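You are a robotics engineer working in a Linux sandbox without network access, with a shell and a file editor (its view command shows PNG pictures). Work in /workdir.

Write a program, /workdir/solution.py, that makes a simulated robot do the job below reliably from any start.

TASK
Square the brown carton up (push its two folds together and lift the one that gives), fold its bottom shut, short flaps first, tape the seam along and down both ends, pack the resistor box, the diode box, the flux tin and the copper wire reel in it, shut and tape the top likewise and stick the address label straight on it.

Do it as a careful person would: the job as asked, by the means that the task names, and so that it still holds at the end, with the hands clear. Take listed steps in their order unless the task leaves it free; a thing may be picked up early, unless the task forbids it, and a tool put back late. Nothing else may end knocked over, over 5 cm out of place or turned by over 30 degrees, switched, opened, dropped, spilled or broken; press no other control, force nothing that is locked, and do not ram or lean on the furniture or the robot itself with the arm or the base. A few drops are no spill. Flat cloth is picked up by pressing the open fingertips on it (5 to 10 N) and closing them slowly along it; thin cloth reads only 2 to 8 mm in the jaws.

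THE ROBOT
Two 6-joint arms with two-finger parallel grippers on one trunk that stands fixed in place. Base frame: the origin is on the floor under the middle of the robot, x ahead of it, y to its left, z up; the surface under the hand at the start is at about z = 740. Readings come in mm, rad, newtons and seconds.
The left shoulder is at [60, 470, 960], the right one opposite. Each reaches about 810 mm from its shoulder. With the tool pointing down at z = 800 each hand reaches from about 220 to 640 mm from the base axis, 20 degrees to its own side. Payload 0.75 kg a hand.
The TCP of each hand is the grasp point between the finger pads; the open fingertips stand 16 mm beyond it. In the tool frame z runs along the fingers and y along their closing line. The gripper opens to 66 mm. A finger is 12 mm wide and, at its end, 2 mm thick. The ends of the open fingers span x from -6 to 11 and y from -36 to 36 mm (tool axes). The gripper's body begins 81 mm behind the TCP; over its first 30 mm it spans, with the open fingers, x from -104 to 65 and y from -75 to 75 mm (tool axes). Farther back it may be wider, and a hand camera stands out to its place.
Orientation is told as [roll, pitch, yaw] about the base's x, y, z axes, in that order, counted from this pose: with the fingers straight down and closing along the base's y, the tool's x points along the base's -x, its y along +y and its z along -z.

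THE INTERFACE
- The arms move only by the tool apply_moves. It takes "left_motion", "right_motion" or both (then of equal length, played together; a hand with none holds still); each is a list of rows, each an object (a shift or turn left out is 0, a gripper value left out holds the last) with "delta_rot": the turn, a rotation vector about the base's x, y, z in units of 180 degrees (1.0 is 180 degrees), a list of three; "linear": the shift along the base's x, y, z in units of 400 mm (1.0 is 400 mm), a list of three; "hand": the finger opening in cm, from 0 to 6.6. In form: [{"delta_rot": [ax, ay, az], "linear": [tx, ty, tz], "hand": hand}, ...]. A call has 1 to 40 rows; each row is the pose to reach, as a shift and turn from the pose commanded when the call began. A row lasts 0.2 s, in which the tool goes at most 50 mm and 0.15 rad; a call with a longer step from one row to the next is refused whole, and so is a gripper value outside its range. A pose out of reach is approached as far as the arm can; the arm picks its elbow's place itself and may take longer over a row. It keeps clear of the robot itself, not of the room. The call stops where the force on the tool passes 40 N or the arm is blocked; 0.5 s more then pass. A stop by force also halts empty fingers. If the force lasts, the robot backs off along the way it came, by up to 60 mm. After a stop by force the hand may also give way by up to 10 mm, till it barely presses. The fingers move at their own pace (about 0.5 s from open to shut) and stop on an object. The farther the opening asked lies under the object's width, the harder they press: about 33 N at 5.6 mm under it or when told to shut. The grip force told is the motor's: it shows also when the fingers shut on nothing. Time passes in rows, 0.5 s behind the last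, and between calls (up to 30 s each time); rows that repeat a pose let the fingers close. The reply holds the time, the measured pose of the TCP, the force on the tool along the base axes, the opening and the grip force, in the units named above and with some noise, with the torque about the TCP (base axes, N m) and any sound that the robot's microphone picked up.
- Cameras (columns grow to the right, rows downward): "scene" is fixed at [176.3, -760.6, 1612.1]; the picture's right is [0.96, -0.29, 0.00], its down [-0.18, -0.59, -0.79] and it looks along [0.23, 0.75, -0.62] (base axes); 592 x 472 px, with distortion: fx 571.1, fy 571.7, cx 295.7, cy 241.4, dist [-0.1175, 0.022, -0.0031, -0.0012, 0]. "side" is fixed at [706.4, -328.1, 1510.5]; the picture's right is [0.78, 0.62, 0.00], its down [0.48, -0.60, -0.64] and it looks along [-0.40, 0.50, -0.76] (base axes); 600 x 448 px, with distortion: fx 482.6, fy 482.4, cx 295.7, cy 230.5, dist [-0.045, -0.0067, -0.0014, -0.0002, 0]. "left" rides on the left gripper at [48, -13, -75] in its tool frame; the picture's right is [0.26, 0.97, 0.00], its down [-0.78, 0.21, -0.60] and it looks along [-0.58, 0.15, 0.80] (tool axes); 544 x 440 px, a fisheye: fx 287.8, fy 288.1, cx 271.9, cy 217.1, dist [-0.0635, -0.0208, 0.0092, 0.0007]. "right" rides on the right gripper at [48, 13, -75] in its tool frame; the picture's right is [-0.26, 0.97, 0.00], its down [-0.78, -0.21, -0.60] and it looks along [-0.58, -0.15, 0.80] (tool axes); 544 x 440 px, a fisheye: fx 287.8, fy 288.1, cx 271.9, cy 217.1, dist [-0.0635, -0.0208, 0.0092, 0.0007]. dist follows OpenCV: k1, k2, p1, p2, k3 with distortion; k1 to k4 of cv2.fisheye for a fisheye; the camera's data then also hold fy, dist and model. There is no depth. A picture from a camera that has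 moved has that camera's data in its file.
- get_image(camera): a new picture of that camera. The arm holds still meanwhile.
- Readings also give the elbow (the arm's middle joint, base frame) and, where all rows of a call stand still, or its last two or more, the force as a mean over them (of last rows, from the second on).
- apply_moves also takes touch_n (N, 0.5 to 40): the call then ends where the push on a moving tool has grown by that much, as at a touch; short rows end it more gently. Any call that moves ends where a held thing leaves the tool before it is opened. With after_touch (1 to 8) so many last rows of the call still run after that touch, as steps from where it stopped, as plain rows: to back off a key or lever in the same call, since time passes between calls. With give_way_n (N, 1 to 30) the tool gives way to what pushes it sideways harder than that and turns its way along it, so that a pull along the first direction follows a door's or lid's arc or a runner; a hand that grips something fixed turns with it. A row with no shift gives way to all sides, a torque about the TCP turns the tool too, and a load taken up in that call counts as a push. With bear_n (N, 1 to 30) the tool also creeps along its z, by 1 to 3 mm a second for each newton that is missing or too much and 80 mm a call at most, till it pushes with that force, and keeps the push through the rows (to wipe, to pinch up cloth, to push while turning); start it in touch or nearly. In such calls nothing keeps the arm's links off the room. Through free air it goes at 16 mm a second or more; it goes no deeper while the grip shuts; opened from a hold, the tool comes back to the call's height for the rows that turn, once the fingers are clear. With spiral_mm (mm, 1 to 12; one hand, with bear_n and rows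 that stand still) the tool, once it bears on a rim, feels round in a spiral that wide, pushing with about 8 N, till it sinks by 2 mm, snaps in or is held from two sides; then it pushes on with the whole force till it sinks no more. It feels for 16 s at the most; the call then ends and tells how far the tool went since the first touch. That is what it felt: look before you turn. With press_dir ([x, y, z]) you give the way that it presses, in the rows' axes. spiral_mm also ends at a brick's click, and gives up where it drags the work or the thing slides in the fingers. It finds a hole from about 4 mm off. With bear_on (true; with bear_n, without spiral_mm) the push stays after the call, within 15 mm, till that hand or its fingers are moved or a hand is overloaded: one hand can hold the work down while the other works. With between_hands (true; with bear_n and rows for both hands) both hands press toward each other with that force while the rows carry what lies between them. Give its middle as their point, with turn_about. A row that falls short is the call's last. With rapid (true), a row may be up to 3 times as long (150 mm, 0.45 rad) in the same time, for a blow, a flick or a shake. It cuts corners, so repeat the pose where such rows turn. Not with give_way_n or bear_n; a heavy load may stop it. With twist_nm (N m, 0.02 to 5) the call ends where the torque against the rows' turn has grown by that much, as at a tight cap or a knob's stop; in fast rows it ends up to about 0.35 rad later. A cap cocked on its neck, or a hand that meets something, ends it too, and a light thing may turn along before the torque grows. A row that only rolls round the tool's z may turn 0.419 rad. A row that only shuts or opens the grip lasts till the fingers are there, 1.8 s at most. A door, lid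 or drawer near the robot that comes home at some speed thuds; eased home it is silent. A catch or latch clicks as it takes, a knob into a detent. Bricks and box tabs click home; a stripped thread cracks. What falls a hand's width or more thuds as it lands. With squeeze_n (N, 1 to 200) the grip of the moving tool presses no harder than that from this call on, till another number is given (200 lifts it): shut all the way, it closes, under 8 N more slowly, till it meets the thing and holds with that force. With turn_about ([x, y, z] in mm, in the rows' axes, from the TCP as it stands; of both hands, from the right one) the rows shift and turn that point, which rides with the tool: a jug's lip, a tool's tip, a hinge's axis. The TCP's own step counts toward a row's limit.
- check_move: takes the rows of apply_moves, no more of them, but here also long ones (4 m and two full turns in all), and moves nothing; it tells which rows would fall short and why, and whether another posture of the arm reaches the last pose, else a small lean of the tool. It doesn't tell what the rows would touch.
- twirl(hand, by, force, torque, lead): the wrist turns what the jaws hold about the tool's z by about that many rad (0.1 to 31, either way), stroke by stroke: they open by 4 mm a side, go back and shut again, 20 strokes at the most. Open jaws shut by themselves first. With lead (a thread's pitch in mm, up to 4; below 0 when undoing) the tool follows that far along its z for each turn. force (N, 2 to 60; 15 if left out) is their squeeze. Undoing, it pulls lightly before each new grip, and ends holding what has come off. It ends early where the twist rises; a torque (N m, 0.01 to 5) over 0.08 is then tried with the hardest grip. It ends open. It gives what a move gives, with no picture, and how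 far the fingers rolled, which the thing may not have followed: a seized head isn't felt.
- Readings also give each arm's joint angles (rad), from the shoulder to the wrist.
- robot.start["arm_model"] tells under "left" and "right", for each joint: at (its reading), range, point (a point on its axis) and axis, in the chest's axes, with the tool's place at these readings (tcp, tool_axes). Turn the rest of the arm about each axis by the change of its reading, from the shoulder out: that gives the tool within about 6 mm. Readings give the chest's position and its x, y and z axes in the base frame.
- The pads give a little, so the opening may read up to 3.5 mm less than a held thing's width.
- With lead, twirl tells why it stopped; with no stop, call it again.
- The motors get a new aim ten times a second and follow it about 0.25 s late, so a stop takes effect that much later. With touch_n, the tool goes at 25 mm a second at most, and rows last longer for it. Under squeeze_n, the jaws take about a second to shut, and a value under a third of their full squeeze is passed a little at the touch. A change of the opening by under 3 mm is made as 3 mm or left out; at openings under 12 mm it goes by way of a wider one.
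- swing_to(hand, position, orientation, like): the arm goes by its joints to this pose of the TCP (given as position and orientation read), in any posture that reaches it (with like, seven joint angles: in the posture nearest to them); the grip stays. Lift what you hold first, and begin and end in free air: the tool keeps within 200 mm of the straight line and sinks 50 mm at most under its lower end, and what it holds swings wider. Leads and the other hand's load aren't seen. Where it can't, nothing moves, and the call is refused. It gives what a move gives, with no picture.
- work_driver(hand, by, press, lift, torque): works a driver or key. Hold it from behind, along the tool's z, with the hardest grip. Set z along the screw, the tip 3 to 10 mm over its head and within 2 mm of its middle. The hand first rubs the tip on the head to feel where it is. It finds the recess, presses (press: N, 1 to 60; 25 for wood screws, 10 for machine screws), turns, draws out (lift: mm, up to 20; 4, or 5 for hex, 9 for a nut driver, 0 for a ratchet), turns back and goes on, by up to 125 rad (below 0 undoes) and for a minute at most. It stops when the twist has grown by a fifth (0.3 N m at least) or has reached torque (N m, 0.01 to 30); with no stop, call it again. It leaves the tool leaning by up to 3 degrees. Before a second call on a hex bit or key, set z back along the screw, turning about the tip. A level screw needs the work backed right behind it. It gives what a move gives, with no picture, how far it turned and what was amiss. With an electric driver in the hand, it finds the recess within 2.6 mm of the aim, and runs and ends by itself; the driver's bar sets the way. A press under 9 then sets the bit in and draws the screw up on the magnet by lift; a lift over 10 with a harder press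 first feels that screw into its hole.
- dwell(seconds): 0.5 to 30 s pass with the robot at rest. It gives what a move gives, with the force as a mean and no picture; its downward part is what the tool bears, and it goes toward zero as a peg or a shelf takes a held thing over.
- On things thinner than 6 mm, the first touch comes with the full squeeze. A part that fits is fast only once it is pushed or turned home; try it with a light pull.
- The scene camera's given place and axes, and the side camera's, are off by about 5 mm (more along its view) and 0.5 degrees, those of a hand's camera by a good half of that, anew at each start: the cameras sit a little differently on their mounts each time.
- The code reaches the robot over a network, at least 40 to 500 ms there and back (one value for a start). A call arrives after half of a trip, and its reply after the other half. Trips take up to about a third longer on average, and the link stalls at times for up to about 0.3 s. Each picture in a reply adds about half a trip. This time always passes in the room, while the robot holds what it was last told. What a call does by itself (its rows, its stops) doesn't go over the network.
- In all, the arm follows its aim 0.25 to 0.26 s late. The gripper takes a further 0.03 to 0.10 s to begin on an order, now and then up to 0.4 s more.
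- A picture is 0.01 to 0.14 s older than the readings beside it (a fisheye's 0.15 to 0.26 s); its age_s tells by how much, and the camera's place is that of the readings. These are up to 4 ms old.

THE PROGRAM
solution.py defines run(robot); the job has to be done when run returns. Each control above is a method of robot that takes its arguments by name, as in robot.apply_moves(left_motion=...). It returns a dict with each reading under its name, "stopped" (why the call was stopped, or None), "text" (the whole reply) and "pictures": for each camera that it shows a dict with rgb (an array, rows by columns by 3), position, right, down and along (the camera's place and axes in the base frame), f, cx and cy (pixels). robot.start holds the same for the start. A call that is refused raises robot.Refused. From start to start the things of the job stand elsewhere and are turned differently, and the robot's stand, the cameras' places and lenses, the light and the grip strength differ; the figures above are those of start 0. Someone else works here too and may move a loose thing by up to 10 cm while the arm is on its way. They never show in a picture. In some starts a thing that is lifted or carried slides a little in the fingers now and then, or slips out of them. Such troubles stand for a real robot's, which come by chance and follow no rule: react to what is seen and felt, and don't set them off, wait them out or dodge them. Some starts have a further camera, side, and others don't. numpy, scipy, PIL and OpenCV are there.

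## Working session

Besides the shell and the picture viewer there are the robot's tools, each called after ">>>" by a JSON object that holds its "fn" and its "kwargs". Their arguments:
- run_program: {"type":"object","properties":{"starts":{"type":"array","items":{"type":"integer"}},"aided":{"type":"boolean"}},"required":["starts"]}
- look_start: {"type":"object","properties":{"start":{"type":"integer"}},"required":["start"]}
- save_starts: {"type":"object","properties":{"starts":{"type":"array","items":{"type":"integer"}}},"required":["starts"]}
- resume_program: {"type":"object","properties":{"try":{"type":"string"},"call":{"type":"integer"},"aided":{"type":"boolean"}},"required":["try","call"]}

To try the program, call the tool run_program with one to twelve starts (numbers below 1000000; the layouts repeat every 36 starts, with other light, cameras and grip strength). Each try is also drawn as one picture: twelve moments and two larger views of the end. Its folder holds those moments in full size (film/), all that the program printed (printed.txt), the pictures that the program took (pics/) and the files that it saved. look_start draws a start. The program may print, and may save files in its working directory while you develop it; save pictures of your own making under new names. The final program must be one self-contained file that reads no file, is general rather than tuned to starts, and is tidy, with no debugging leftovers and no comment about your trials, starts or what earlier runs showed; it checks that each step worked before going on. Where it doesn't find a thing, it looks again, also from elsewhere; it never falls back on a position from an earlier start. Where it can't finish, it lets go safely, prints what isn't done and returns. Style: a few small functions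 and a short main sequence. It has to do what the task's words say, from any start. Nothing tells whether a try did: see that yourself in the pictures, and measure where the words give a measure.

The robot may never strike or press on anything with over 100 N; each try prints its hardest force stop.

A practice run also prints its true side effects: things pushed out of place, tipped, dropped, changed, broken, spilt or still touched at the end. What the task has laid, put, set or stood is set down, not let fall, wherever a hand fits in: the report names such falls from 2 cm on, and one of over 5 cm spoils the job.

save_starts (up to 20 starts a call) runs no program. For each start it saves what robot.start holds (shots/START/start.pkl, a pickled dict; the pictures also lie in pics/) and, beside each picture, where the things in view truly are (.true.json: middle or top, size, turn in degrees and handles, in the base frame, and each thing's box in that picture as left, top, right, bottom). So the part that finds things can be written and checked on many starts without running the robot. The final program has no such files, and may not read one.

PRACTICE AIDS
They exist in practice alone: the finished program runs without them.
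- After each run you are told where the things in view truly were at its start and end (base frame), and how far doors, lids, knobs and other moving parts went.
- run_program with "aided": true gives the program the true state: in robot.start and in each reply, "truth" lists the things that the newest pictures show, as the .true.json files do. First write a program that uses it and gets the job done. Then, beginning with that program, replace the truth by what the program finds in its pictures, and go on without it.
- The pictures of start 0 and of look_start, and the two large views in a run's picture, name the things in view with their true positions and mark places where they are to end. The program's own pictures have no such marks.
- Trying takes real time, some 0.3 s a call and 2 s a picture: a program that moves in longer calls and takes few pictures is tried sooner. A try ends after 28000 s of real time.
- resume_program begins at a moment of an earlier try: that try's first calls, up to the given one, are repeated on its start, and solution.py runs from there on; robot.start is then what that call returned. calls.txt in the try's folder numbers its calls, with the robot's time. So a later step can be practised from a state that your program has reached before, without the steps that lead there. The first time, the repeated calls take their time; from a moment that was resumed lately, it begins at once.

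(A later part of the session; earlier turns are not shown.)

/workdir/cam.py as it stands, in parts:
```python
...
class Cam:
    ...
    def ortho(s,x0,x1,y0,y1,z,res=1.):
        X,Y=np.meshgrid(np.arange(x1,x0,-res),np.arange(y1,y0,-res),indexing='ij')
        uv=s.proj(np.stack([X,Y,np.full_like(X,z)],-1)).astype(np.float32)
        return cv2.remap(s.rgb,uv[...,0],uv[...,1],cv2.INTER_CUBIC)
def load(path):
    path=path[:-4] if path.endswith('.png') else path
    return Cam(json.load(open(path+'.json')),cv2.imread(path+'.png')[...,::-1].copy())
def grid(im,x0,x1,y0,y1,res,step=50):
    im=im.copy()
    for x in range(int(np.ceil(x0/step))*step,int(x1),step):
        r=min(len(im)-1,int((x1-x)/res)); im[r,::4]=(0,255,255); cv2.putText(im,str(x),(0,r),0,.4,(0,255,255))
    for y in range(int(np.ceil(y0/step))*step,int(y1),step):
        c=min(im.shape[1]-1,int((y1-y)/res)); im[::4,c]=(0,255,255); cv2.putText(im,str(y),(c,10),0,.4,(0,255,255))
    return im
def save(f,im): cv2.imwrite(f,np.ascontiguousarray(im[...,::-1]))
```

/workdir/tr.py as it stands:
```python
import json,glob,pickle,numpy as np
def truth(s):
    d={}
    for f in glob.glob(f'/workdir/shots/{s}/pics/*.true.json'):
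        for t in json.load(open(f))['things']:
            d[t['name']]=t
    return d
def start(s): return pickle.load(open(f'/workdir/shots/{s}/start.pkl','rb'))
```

View /workdir/v/a.png

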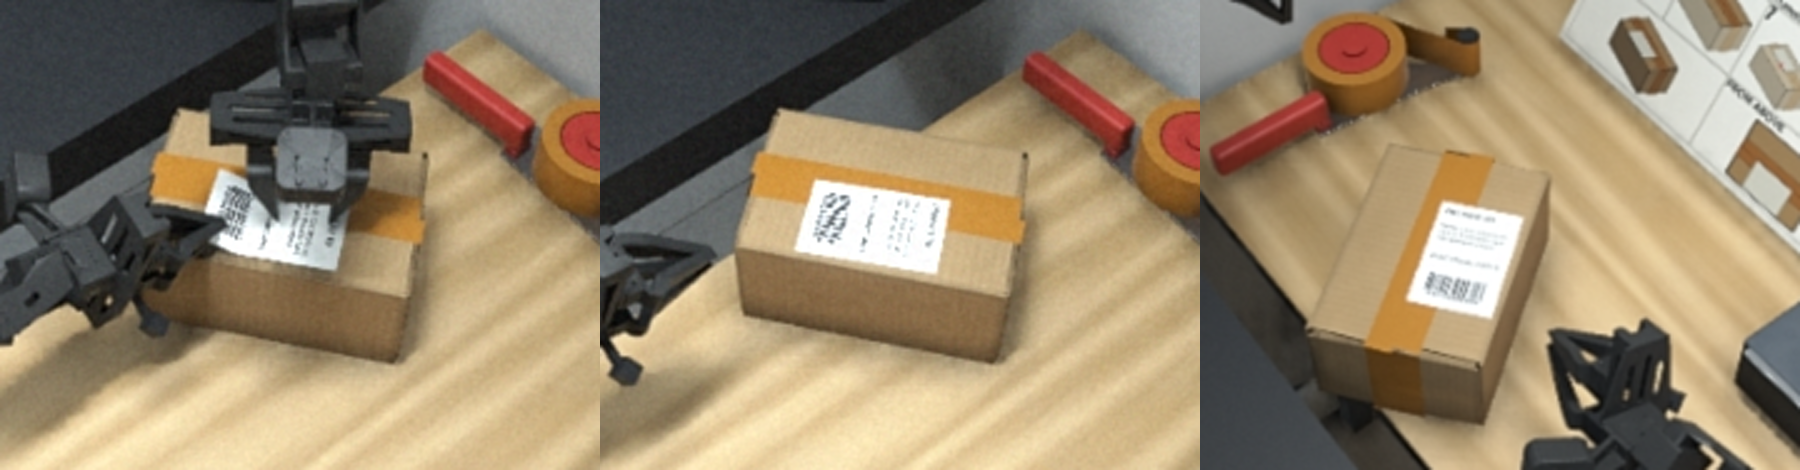

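```bash
cd /workdir && python - <<'E'
from tr import *
for s in range(36):
    t=truth(s); f=lambda n:(t[n]['centre'][:2],t[n]['yaw']) if n in t else None
    i=t['brown carton inside']; a=np.radians(i['yaw']); u=np.array([np.cos(a),np.sin(a)]); v=np.array([-u[1],u[0]]); c=np.array(i['top'][:2])+45*v+75*u
    S=start(s)
    print(s,'gun',f('red tape gun'),'plug',f('black banana plug'),'card',f('carton leaflet'),'lab',f('address label'),'carton',c.round(),i['yaw']+90,'side' in S['pictures'],np.round(S['left_position']),np.round(S['right_position']))
E
grep -l still e*.py; cat runs/006_start13/solution.py | tail -30
```

```text
0 gun ([452.0, 548.0], 3.0) plug ([329.0, -192.0], 90.0) card None lab ([490.0, -16.0], -94.0) carton [499. 265.] 9.0 True [ 311.  397. 1029.] [ 289.  -26. 1052.]
1 gun ([498.0, 543.0], -2.0) plug None card None lab ([575.0, -29.0], -92.0) carton [424. 260.] 2.0 True [ 331.  389. 1057.] [ 401. -585.  938.]
2 gun ([456.0, 549.0], -1.0) plug ([329.0, -192.0], 90.0) card None lab ([545.0, -37.0], -79.0) carton [453. 284.] 2.0 True [358. 454. 980.] [ 289.  -15. 1004.]
3 gun None plug None card None lab ([584.0, -27.0], -84.0) carton [451. 255.] -6.0 True [ 376.  301. 1038.] [ 394. -606.  941.]
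4 gun None plug ([329.0, -192.0], 90.0) card None lab ([579.0, -29.0], -86.0) carton [490. 264.] -23.0 True [ 323.  326. 1057.] [ 290.    3. 1050.]
5 gun ([439.0, 554.0], 1.0) plug ([329.0, -191.0], 90.0) card None lab ([551.0, -7.0], -94.0) carton [490. 268.] 4.0 True [377. 425. 996.] [289.  14. 949.]
6 gun ([429.0, 548.0], 4.0) plug None card None lab ([556.0, 4.0], -93.0) carton [480. 260.] -29.0 True [435. 367. 995.] [ 290.   10. 1042.]
7 gun ([430.0, 539.0], -1.0) plug None card None lab ([585.0, -26.0], -112.0) carton [408. 262.] -8.0 True [338. 344. 978.] [ 2.900e+02 -1.000e+00  1.038e+03]
8 gun None plug ([329.0, -192.0], 90.0) card None lab ([565.0, -47.0], -84.0) carton [423. 274.] -5.0 True [ 381.  363. 1040.] [290.  -8. 999.]
9 gun ([421.0, 552.0], -1.0) plug None card None lab ([573.0, -23.0], -108.0) carton [441. 273.] 12.0 True [ 379.  408. 1020.] [ 399. -596.  968.]
10 gun ([429.0, 537.0], 0.0) plug ([329.0, -192.0], 90.0) card None lab ([556.0, -50.0], -118.0) carton [395. 265.] -2.0 True [ 317.  365. 1052.] [2.900e+02 1.000e+00 1.059e+03]
11 gun None plug ([329.0, -142.0], 90.0) card None lab ([550.0, 47.0], -80.0) carton [516. 318.] 0.0 True [ 346.  346. 1040.] [289.  11. 949.]
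12 gun ([444.0, 600.0], 0.0) plug None card None lab ([545.0, 25.0], -90.0) carton [440. 320.] 0.0 True [324. 491. 980.] [ 409. -561.  933.]
13 gun ([443.0, 550.0], 0.0) plug ([329.0, -191.0], 90.0) card None lab ([545.0, -25.0], -90.0) carton [440. 270.] 0.0 True [ 312.  387. 1034.] [ 290.    4. 1053.]
14 gun None plug ([329.0, -142.0], 90.0) card None lab ([555.0, 65.0], -79.0) carton [389. 294.] 8.0 True [ 307.  402. 1043.] [354.   4. 981.]
15 gun None plug ([279.0, -192.0], 90.0) card None lab ([504.0, -41.0], -86.0) carton [448. 242.] -8.0 True [ 360.  416. 1045.] [289. -10. 949.]
16 gun None plug ([329.0, -142.0], 90.0) card None lab ([561.0, -16.0], -116.0) carton [458. 328.] -10.0 True [ 299.  359. 1064.] [ 289.    4. 1006.]
17 gun ([485.0, 555.0], 0.0) plug None card None lab ([610.0, -43.0], -72.0) carton [507. 270.] 3.0 True [ 444.  382. 1027.] [ 395. -608.  993.]
18 gun None plug None card None lab ([542.0, -64.0], -73.0) carton [398. 262.] -8.0 True [ 383.  328. 1026.] [ 290.  -11. 1042.]
19 gun None plug ([329.0, -191.0], 90.0) card None lab ([589.0, -52.0], -71.0) carton [442. 267.] 3.0 True [ 308.  338. 1063.] [352. -30. 996.]
20 gun ([439.0, 549.0], -1.0) plug ([329.0, -192.0], 90.0) card None lab ([549.0, 13.0], -102.0) carton [401. 276.] -1.0 True [ 368.  438. 1036.] [287.  31. 948.]
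21 gun ([459.0, 541.0], 0.0) plug None card None lab ([560.0, -25.0], -110.0) carton [463. 263.] -26.0 True [ 310.  358. 1047.] [ 398. -601.  974.]
22 gun None plug ([329.0, -192.0], 90.0) card None lab ([545.0, -25.0], -90.0) carton [440. 270.] 0.0 True [ 343.  394. 1024.] [289.  16. 948.]
23 gun ([466.0, 557.0], -1.0) plug ([329.0, -192.0], 90.0) card None lab ([538.0, -31.0], -120.0) carton [536. 247.] 11.0 True [ 434.  398. 1020.] [353.  10. 976.]
24 gun ([491.0, 591.0], 1.0) plug None card None lab ([558.0, 74.0], -93.0) carton [490. 320.] 0.0 True [ 346.  388. 1047.] [ 406. -573.  938.]
25 gun ([462.0, 549.0], -3.0) plug ([329.0, -192.0], 90.0) card None lab ([561.0, 2.0], -98.0) carton [450. 276.] 31.0 True [380. 436. 996.] [288.  12. 949.]
26 gun None plug ([329.0, -142.0], 90.0) card None lab ([530.0, -24.0], -89.0) carton [436. 300.] 4.0 True [ 315.  394. 1015.] [354. -12. 975.]
27 gun ([436.0, 543.0], -3.0) plug ([329.0, -191.0], 90.0) card None lab ([555.0, -63.0], -88.0) carton [546. 249.] 5.0 True [367. 334. 972.] [290.   4. 989.]
28 gun None plug ([329.0, -191.0], 90.0) card None lab ([549.0, -23.0], -100.0) carton [469. 240.] -24.0 True [ 404.  365. 1065.] [ 351.  -45. 1036.]
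29 gun ([494.0, 603.0], -1.0) plug None card None lab ([586.0, 70.0], -88.0) carton [439. 292.] -5.0 True [ 373.  448. 1004.] [ 405. -574.  938.]
30 gun ([431.0, 553.0], -2.0) plug ([329.0, -192.0], 90.0) card None lab ([569.0, -45.0], -95.0) carton [461. 281.] 10.0 True [ 317.  367. 1005.] [ 289.  -25. 1062.]
31 gun None plug ([329.0, -142.0], 90.0) card None lab ([521.0, 40.0], -92.0) carton [371. 300.] -10.0 True [ 321.  450. 1039.] [286.  45. 948.]
32 gun ([470.0, 600.0], -3.0) plug None card None lab ([575.0, 7.0], -104.0) carton [428. 318.] 6.0 True [ 327.  476. 1036.] [ 409. -563.  959.]
33 gun ([452.0, 548.0], 4.0) plug None card None lab ([565.0, 20.0], -91.0) carton [364. 264.] 7.0 True [366. 465. 999.] [ 405. -585. 1035.]
34 gun None plug ([329.0, -191.0], 90.0) card None lab ([565.0, -12.0], -90.0) carton [413. 289.] -3.0 True [ 382.  375. 1076.] [289.  10. 982.]
35 gun None plug ([329.0, -192.0], 90.0) card None lab ([550.0, 10.0], -85.0) carton [435. 255.] 6.0 True [ 366.  442. 1053.] [354.  -4. 971.]
e2.py
    g=Rig(robot); rng=np.random.default_rng(int(abs(robot.start['left_position'][0])*10)); log=[]
    def rec(kind,h,cmd,pic=None):
        log.append(dict(kind=kind,h=h,cmd=cmd,r={k:v for k,v in g.last.items() if k!='pictures'},pic=pic))
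    def cgo(h,cmd,p,R):
        p0,Ra=cmd; rv=Ro.from_matrix(R@Ra.T).as_rotvec(); d=p-p0
        n=int(max(1,np.ceil(np.linalg.norm(d)/40),np.ceil(np.linalg.norm(rv)/0.14)))
        g.last=robot.apply_moves(**{h+'_motion':[dict(linear=list(d*i/n/400),delta_rot=list(rv*i/n/np.pi)) for i in range(1,n+1)]})
        if g.last['stopped']: print(g.last['stopped'])
    def clear(h,a,b):
        q0=None
        for t in np.linspace(0,1,15):
            p=a[0]+(b[0]-a[0])*t; R=Ro.from_rotvec(Ro.from_matrix(b[1]@a[1].T).as_rotvec()*t).as_matrix()@a[1]
            if margin(h,p,R)<0.06: return False
            q=ik(h,p,R)
            if q0 is not None and np.abs(q-q0).max()>.5: return False
            q0=q
        return True
    for h in (Rt,L):
        p,R=(np.array([300.,-50,1000]),aim(0,0)) if h==Rt else (np.array([380.,400,1000]),aim(0,0))
        g.last=robot.swing_to(hand=h,position=list(p),orientation=[0,0,0]); print(g.last['text'][-300:]); cmd=(p,R); rec('swing',h,cmd)
        n=0
        while n<22:
            if h==L: p=rng.uniform([300,60,860],[500,480,1080]); R=aim(rng.uniform(-110,40),rng.uniform(0,60),rng.uniform(-70,70))
            else: p=rng.uniform([300,-150,880],[450,180,1020]); R=aim(rng.uniform(10,90),rng.uniform(0,65),rng.uniform(-70,70))
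            if not clear(h,cmd,(p,R)) or (p-R[:,2]*200)[0]<200 or (p-R[:,2]*100)[2]<930: continue
            cgo(h,cmd,p,R); cmd=(p,R); rec('move',h,cmd)
            g.last=robot.dwell(seconds=0.5)
            r=robot.get_image(camera=h); rec('still',h,cmd,r['pictures'][h]); n+=1
        if h==Rt: g.last=robot.swing_to(hand=h,position=[300,-300,1100],orientation=[0,0,0])
    pickle.dump((robot.start,log),open('log.pkl','wb'))
```

```bash
cd /workdir && python - <<'E'
from tr import *
from cam import *
ims=[]
for s in (13,1,15,24,11,17,29,3):
    S=start(s); c=Cam(S['pictures']['scene']); im=c.ortho(150,800,-300,750,740,2.3); im=grid(im,150,800,-300,750,2.3,100); cv2.putText(im,str(s),(200,30),0,.7,(255,0,0),2); ims.append(im)
save('v/a.png',np.vstack([np.hstack(ims[:4]),np.hstack(ims[4:])]))
E
```

```text
(no output)
```

View /workdir/v/a.png

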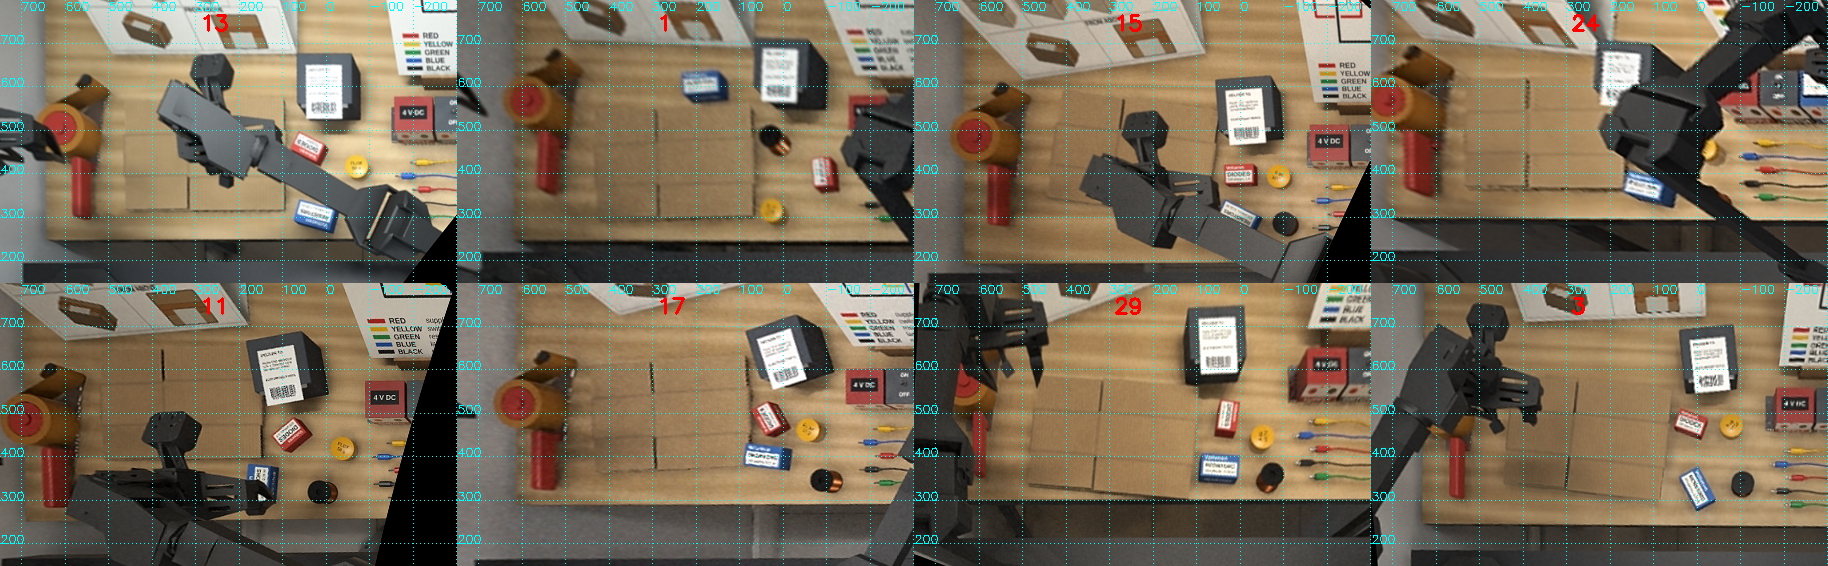

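```bash
cd /workdir && cat runs/030_start13/printed.txt | cut -c1-200; cat runs/056_start13/printed.txt | cut -c1-220; python - <<'E'
import pickle
st,log=pickle.load(open('runs/006_start13/log.pkl','rb'))
e=[e for e in log if e['kind']=='still'][0]; print({k:(v if k!='rgb' else v.shape) for k,v in e['pic'].items()}); print(e['r'].keys()); print(e['r']['text'])
E
```

```text
UNREACH right [ 293.75    1.76 1045.83] [ 1.13  0.84  0.29 -0.04  2.05  1.04]
in t28 |l 388,459,737 e-2,-5,-2 F0,10,3 w4 |r 384,74,743 e1,0,-3 F-7,-18,10 w16 | lw2@385,382,748 rw2@369,162,744
6 9 12 hold t43 |l 383,314,739 e3,3,2 F-4,1,2 w5 |r 384,75,886 e1,0,-3 F-2,-6,14 w19 | lw92@388,311,824 rw92@362,89,819
o100 t48 |r 387,101,883 e-2,0,-3 F-1,-6,12 w20 | lw100@389,324,817 rw100@363,102,818
o110 t49 |r 379,130,875 e5,-3,-3 F-2,-5,9 w20 | lw112@391,338,812 rw112@365,116,814
o120 t51 |r 377,157,862 e7,-4,0 F-4,-6,6 w19 | lw123@392,350,805 rw123@366,129,807
o128 t52 |r 379,173,845 e6,-1,6 F-4,-7,5 w18 | lw134@393,355,796 rw134@366,134,799
o135 t53 |r 382,189,844 e3,-2,-3 F-6,-12,7 w17 | lw135@398,372,795 rw135@369,151,798
o138 t54 |r 382,195,844 e3,-2,-9 F-6,-12,8 w17 | lw135@398,378,795 rw135@369,157,798
b125 t56 |r 383,164,863 e2,1,-1 F3,6,-1 w18 | lw119@397,368,808 rw119@372,147,810
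b110 t58 |r 383,126,880 e1,1,1 F2,4,-2 w18 | lw102@395,349,817 rw102@371,127,817
b100 t60 |r 384,102,891 e1,0,-1 F6,8,-1 w18 | lw88@393,332,819 rw88@369,109,819
b90 t61 |r 384,75,896 e1,0,-2 F6,8,0 w18 | lw85@393,327,819 rw85@368,105,818
b82 t62 |r 384,56,894 e2,-2,-1 F6,8,0 w18 | lw85@393,327,819 rw85@368,105,818
free t64 |l 389,446,924 e-3,0,-3 F1,1,-2 w6 |r 375,25,924 e0,0,-1 F4,7,1 w18 | lw85@393,327,819 rw85@368,105,818
grip t89 |l 279,202,903 e0,0,-1 F-1,-5,0 w4 | [carton 378,222,744 y-96.0 t2] bb-5 lw84@393,327,820 rw84@368,105,821
up t98 |l 362,270,981 e1,0,0 F5,-2,0 w2 | [carton 391,121,871 y28.0 t87] bb-2 lw81@266,142,874 rw81@465,245,876
set t99 |l 364,269,968 e-1,0,-4 F4,1,18 w2 | [carton 393,117,866 y27.0 t90] bt-1 lw81@268,139,866 rw81@468,240,866
carton [378. 193. 866.] 26.8
a0 t108 |r 252,184,970 e0,2,1 F-2,-12,-2 w0 | [carton 393,117,866 y27.0 t90] bt-1 lw81@268,139,866 rw81@467,240,866
a15 t109 |r 259,193,971 e7,0,0 F-4,-12,-2 w0 | [carton 393,117,866 y27.0 t90] bt-1 lb9 lw81@268,139,866 rw81@468,240,866
a55 t111 |r 287,210,955 e10,-2,-5 F-7,-13,2 w0 | [carton 401,120,866 y27.0 t90] bt-1 fb-1 lb45 lw85@272,140,866 rw85@471,242,866
a92 t114 |r 310,215,926 e-1,-1,-10 F0,4,5 w0 | [carton 407,122,866 y27.0 t90] bt-1 fb-1 lb85 lw87@275,141,866 rw87@474,243,866
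off t120 |r 255,186,1035 e1,2,-4 F1,4,-1 w0 | [carton 407,122,866 y27.0 t90] bt-1 fb-1 lb47 lw87@275,141,866 rw87@475,243,866
vice t130 |r 388,110,961 e-2,1,1 F0,-2,3 w2 | [carton 408,124,866 y27.0 t90] fb1 ft1 lb47 lw88@276,143,866 rw88@475,245,866
a0 t140 |l 504,204,972 e-2,-2,-1 F6,-2,1 w0 | [carton 408,126,866 y27.0 t90] lb47 lw88@275,144,866 rb3 rw88@474,246,866
a15 t141 |l 492,200,971 e-3,-5,-1 F9,-2,1 w0 | [carton 407,126,866 y27.0 t90] lb47 lw88@275,144,866 rb12 rw88@473,247,866
a55 t143 |l 463,184,958 e-4,-5,-7 F7,-2,4 w0 | [carton 406,127,866 y28.0 t90] lb47 lw92@269,141,866 rb40 rw92@467,246,866
a92 t145 |l 447,174,918 e-1,0,-2 F1,0,6 w0 | [carton 406,127,866 y28.0 t90] lb47 lw92@269,141,866 rb84 rw92@467,245,866
off t152 |l 499,200,1030 e0,1,1 F-6,3,-3 w0 | [carton 406,127,866 y28.0 t90] lb47 lw92@269,142,866 rb46 rw92@467,246,866
carton [368. 194. 866.] 27.7
STOP stopped in row 2 (left hand): the held thing left the tool; the commanded pose is now the measured one
shut t159 |l 475,228,887 e-1,0,0 F1,0,1 w10 | [carton 406,127,867 y27.0 t90] lb47 lw93@268,144,867 rb162 rw93@468,244,866
rest t171 |l 467,221,1016 e-1,0,-3 F-1,0,-4 w66 | [carton 406,127,867 y27.0 t90] lb47 lw91@270,145,867 rb94 rw91@470,245,867
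carton [370. 195. 866.] 26.6
STOP stopped in row 1 (left hand): the held thing left the tool; the commanded pose is now the measured one
shut t186 |l 285,127,886 e-1,0,0 F0,2,1 w11 | [carton 403,132,867 y29.0 t90] lb163 lw88@270,147,866 rb94
rest t198 |l 293,129,1013 e-2,1,0 F1,1,-3 w66 | [carton 401,131,866 y30.0 t90] lb95 lw87@268,143,866 rb94 rw87@462,255,866
carton [365. 199. 866.] 30.0
a0 t210 |l 287,245,980 e-1,0,-1 F-3,4,-2 w60 |r 370,107,979 e-4,0,0 F-9,-11,-2 w60 | [carton 400,132,866 y30.0 t90] fb1 lb95 lw87@267,145,866 rb94 rw87@461,256,866
a15 t211 |l 295,234,977 e-1,-1,-1 F-6,8,-1 w60 |r 368,116,976 e-10,5,0 F-6,-14,-1 w60 | [carton 400,132,866 y30.0 t90] bb12 fb9 lb95 lw87@267,144,866 rb94 rw87@461,256,866
a55 t213 |l 310,208,956 e-2,-1,-5 F-5,6,2 w60 |r 358,142,963 e-14,4,-12 F0,-8,6 w60 | [carton 399,134,866 y30.0 t90] bb47 bt2 fb38 ft-1 lb95 lw87@266,146,866 rb94 rw87@460,258,866
a85 t215 |l 316,198,936 e-4,3,-9 F2,-2,11 w60 |r 341,154,927 e-1,-2,-1 F4,6,7 w60 | [carton 398,134,866 y30.0 t90] bb72 fb88 ft-2 lb95 lw87@266,147,866 rb94 rw87@460,258,866
off t220 |l 288,243,1036 e0,0,-3 F0,-1,-3 w60 |r 361,108,1030 e3,2,3 F-3,-3,-1 w60 | [carton 399,133,866 y31.0 t90] bb39 bt1 fb49 lb95 lw87@267,144,866 rb94 rw87@459,258,866
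carton [363. 201. 866.] 30.7
held t235 |r 346,192,924 e2,3,-1 F2,5,22 w62 | [carton 400,129,866 y32.0 t90] bb90 fb90 lb95 lw87@267,137,866 rb94 rw87@457,255,866
{'position': array([247.8,  95.7, 949. ]), 'right': array([-0.0405,  0.8628,  0.5039]), 'down': array([ 0.2522, -0.479 ,  0.8407]), 'along': array([ 0.9669,  0.1611, -0.1982]), 'f': 287.8, 'cx': 271.9, 'cy': 217.1, 'fy': 288.1, 'dist': array([-0.0635, -0.0208,  0.0092,  0.0007]), 'model': 'fisheye', 'age_s': 0.244, 'rgb': (440, 544, 3)}
dict_keys(['stopped', 'text', 't', 'left_position', 'left_orientation', 'left_ft_force', 'left_mean force', 'left_wrist_torque', 'left_gripper_width', 'left_finger_force', 'left_joint angles', 'left_elbow', 'right_position', 'right_orientation', 'right_ft_force', 'right_mean force', 'right_wrist_torque', 'right_gripper_width', 'right_finger_force', 'right_joint angles', 'right_elbow', 'chest position', 'chest axes'])
t: 5.0
left_position: [311.9, 386.1, 1034.2]
left_orientation: [0.005, 0.007, -0.002]
left_ft_force: [-0.1, 0.9, -0.8]
left_mean force: [-0.15, 0.52, -0.58]
left_wrist_torque: [-0.05, -0.09, -0.02]
left_gripper_width: 66.1
left_finger_force: 0.0
left_joint angles: [0.325, -0.297, 0.0, 1.969, -0.003, 1.48, 0.321]
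left_elbow: [31.0, 479.8, 1264.0]
right_position: [332.5, 111.6, 928.3]
right_orientation: [0.486, -0.731, -0.08]
right_ft_force: [-2.6, -7.2, -0.7]
right_mean force: [-2.41, -7.91, -0.09]
right_wrist_torque: [-0.12, -0.01, -0.07]
right_gripper_width: 66.1
right_finger_force: 0.0
right_joint angles: [1.283, 0.682, 0.0, 1.213, -0.831, 0.712, 1.674]
right_elbow: [127.0, -243.9, 1155.0]
chest position: [0.1, 0.0, 960.0]
chest axes: [[1.0, 0.0, 0.0], [0.0, 1.0, 0.0], [0.0, 0.0, 1.0]]
```

```bash
cd /workdir; ls; wc -l *.py
```

```text
an1.py
an10.py
an2.py
an3.py
an4.py
an5.py
an6.py
an7.py
an8.py
an9.py
ba1.pkl
ba13.pkl
ba6.pkl
bb1.pkl
bb13.pkl
bb6.pkl
both.sh
calib.py
cam.py
chk.py
e1.py
e10.py
e11.py
e12.py
e13.py
e14.py
e15.py
e16.py
e17.py
e18.py
e19.py
e2.py
e20.py
e21.py
e22.py
e23.py
e24.py
e25.py
e26.py
e27.py
e28.py
e29.py
e3.py
e30.py
e31.py
e32.py
e33.py
e34.py
e4.py
e5.py
e6.py
e7.py
e8.py
e9.py
geo.py
lab.py
last.py
lay.py
mk.sh
mont.py
pics
runs
shots
solution.py
start0
t1.py
t2.py
t3.py
t4.py
t5.py
tr.py
up.py
v
work.py
    31 an1.py
    10 an10.py
    36 an2.py
    39 an3.py
    30 an4.py
    20 an5.py
    14 an6.py
    10 an7.py
    16 an8.py
    17 an9.py
    55 calib.py
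    48 cam.py
    18 chk.py
    20 e1.py
    26 e10.py
    19 e11.py
     7 e12.py
    14 e13.py
    16 e14.py
    13 e15.py
    17 e16.py
    14 e17.py
    48 e18.py
    40 e19.py
    32 e2.py
     2 e20.py
     5 e21.py
    14 e22.py
     4 e23.py
    11 e24.py
    16 e25.py
    18 e26.py
     2 e27.py
     2 e28.py
     4 e29.py
    17 e3.py
     5 e30.py
     4 e31.py
    11 e32.py
     8 e33.py
     9 e34.py
     5 e4.py
    17 e5.py
    12 e6.py
    34 e7.py
    16 e8.py
    36 e9.py
    47 geo.py
   213 lab.py
    10 last.py
    23 lay.py
    12 mont.py
   412 solution.py
    14 t1.py
    15 t2.py
     7 t3.py
    30 t4.py
    14 t5.py
     8 tr.py
     6 up.py
   190 work.py
  1863 total
```

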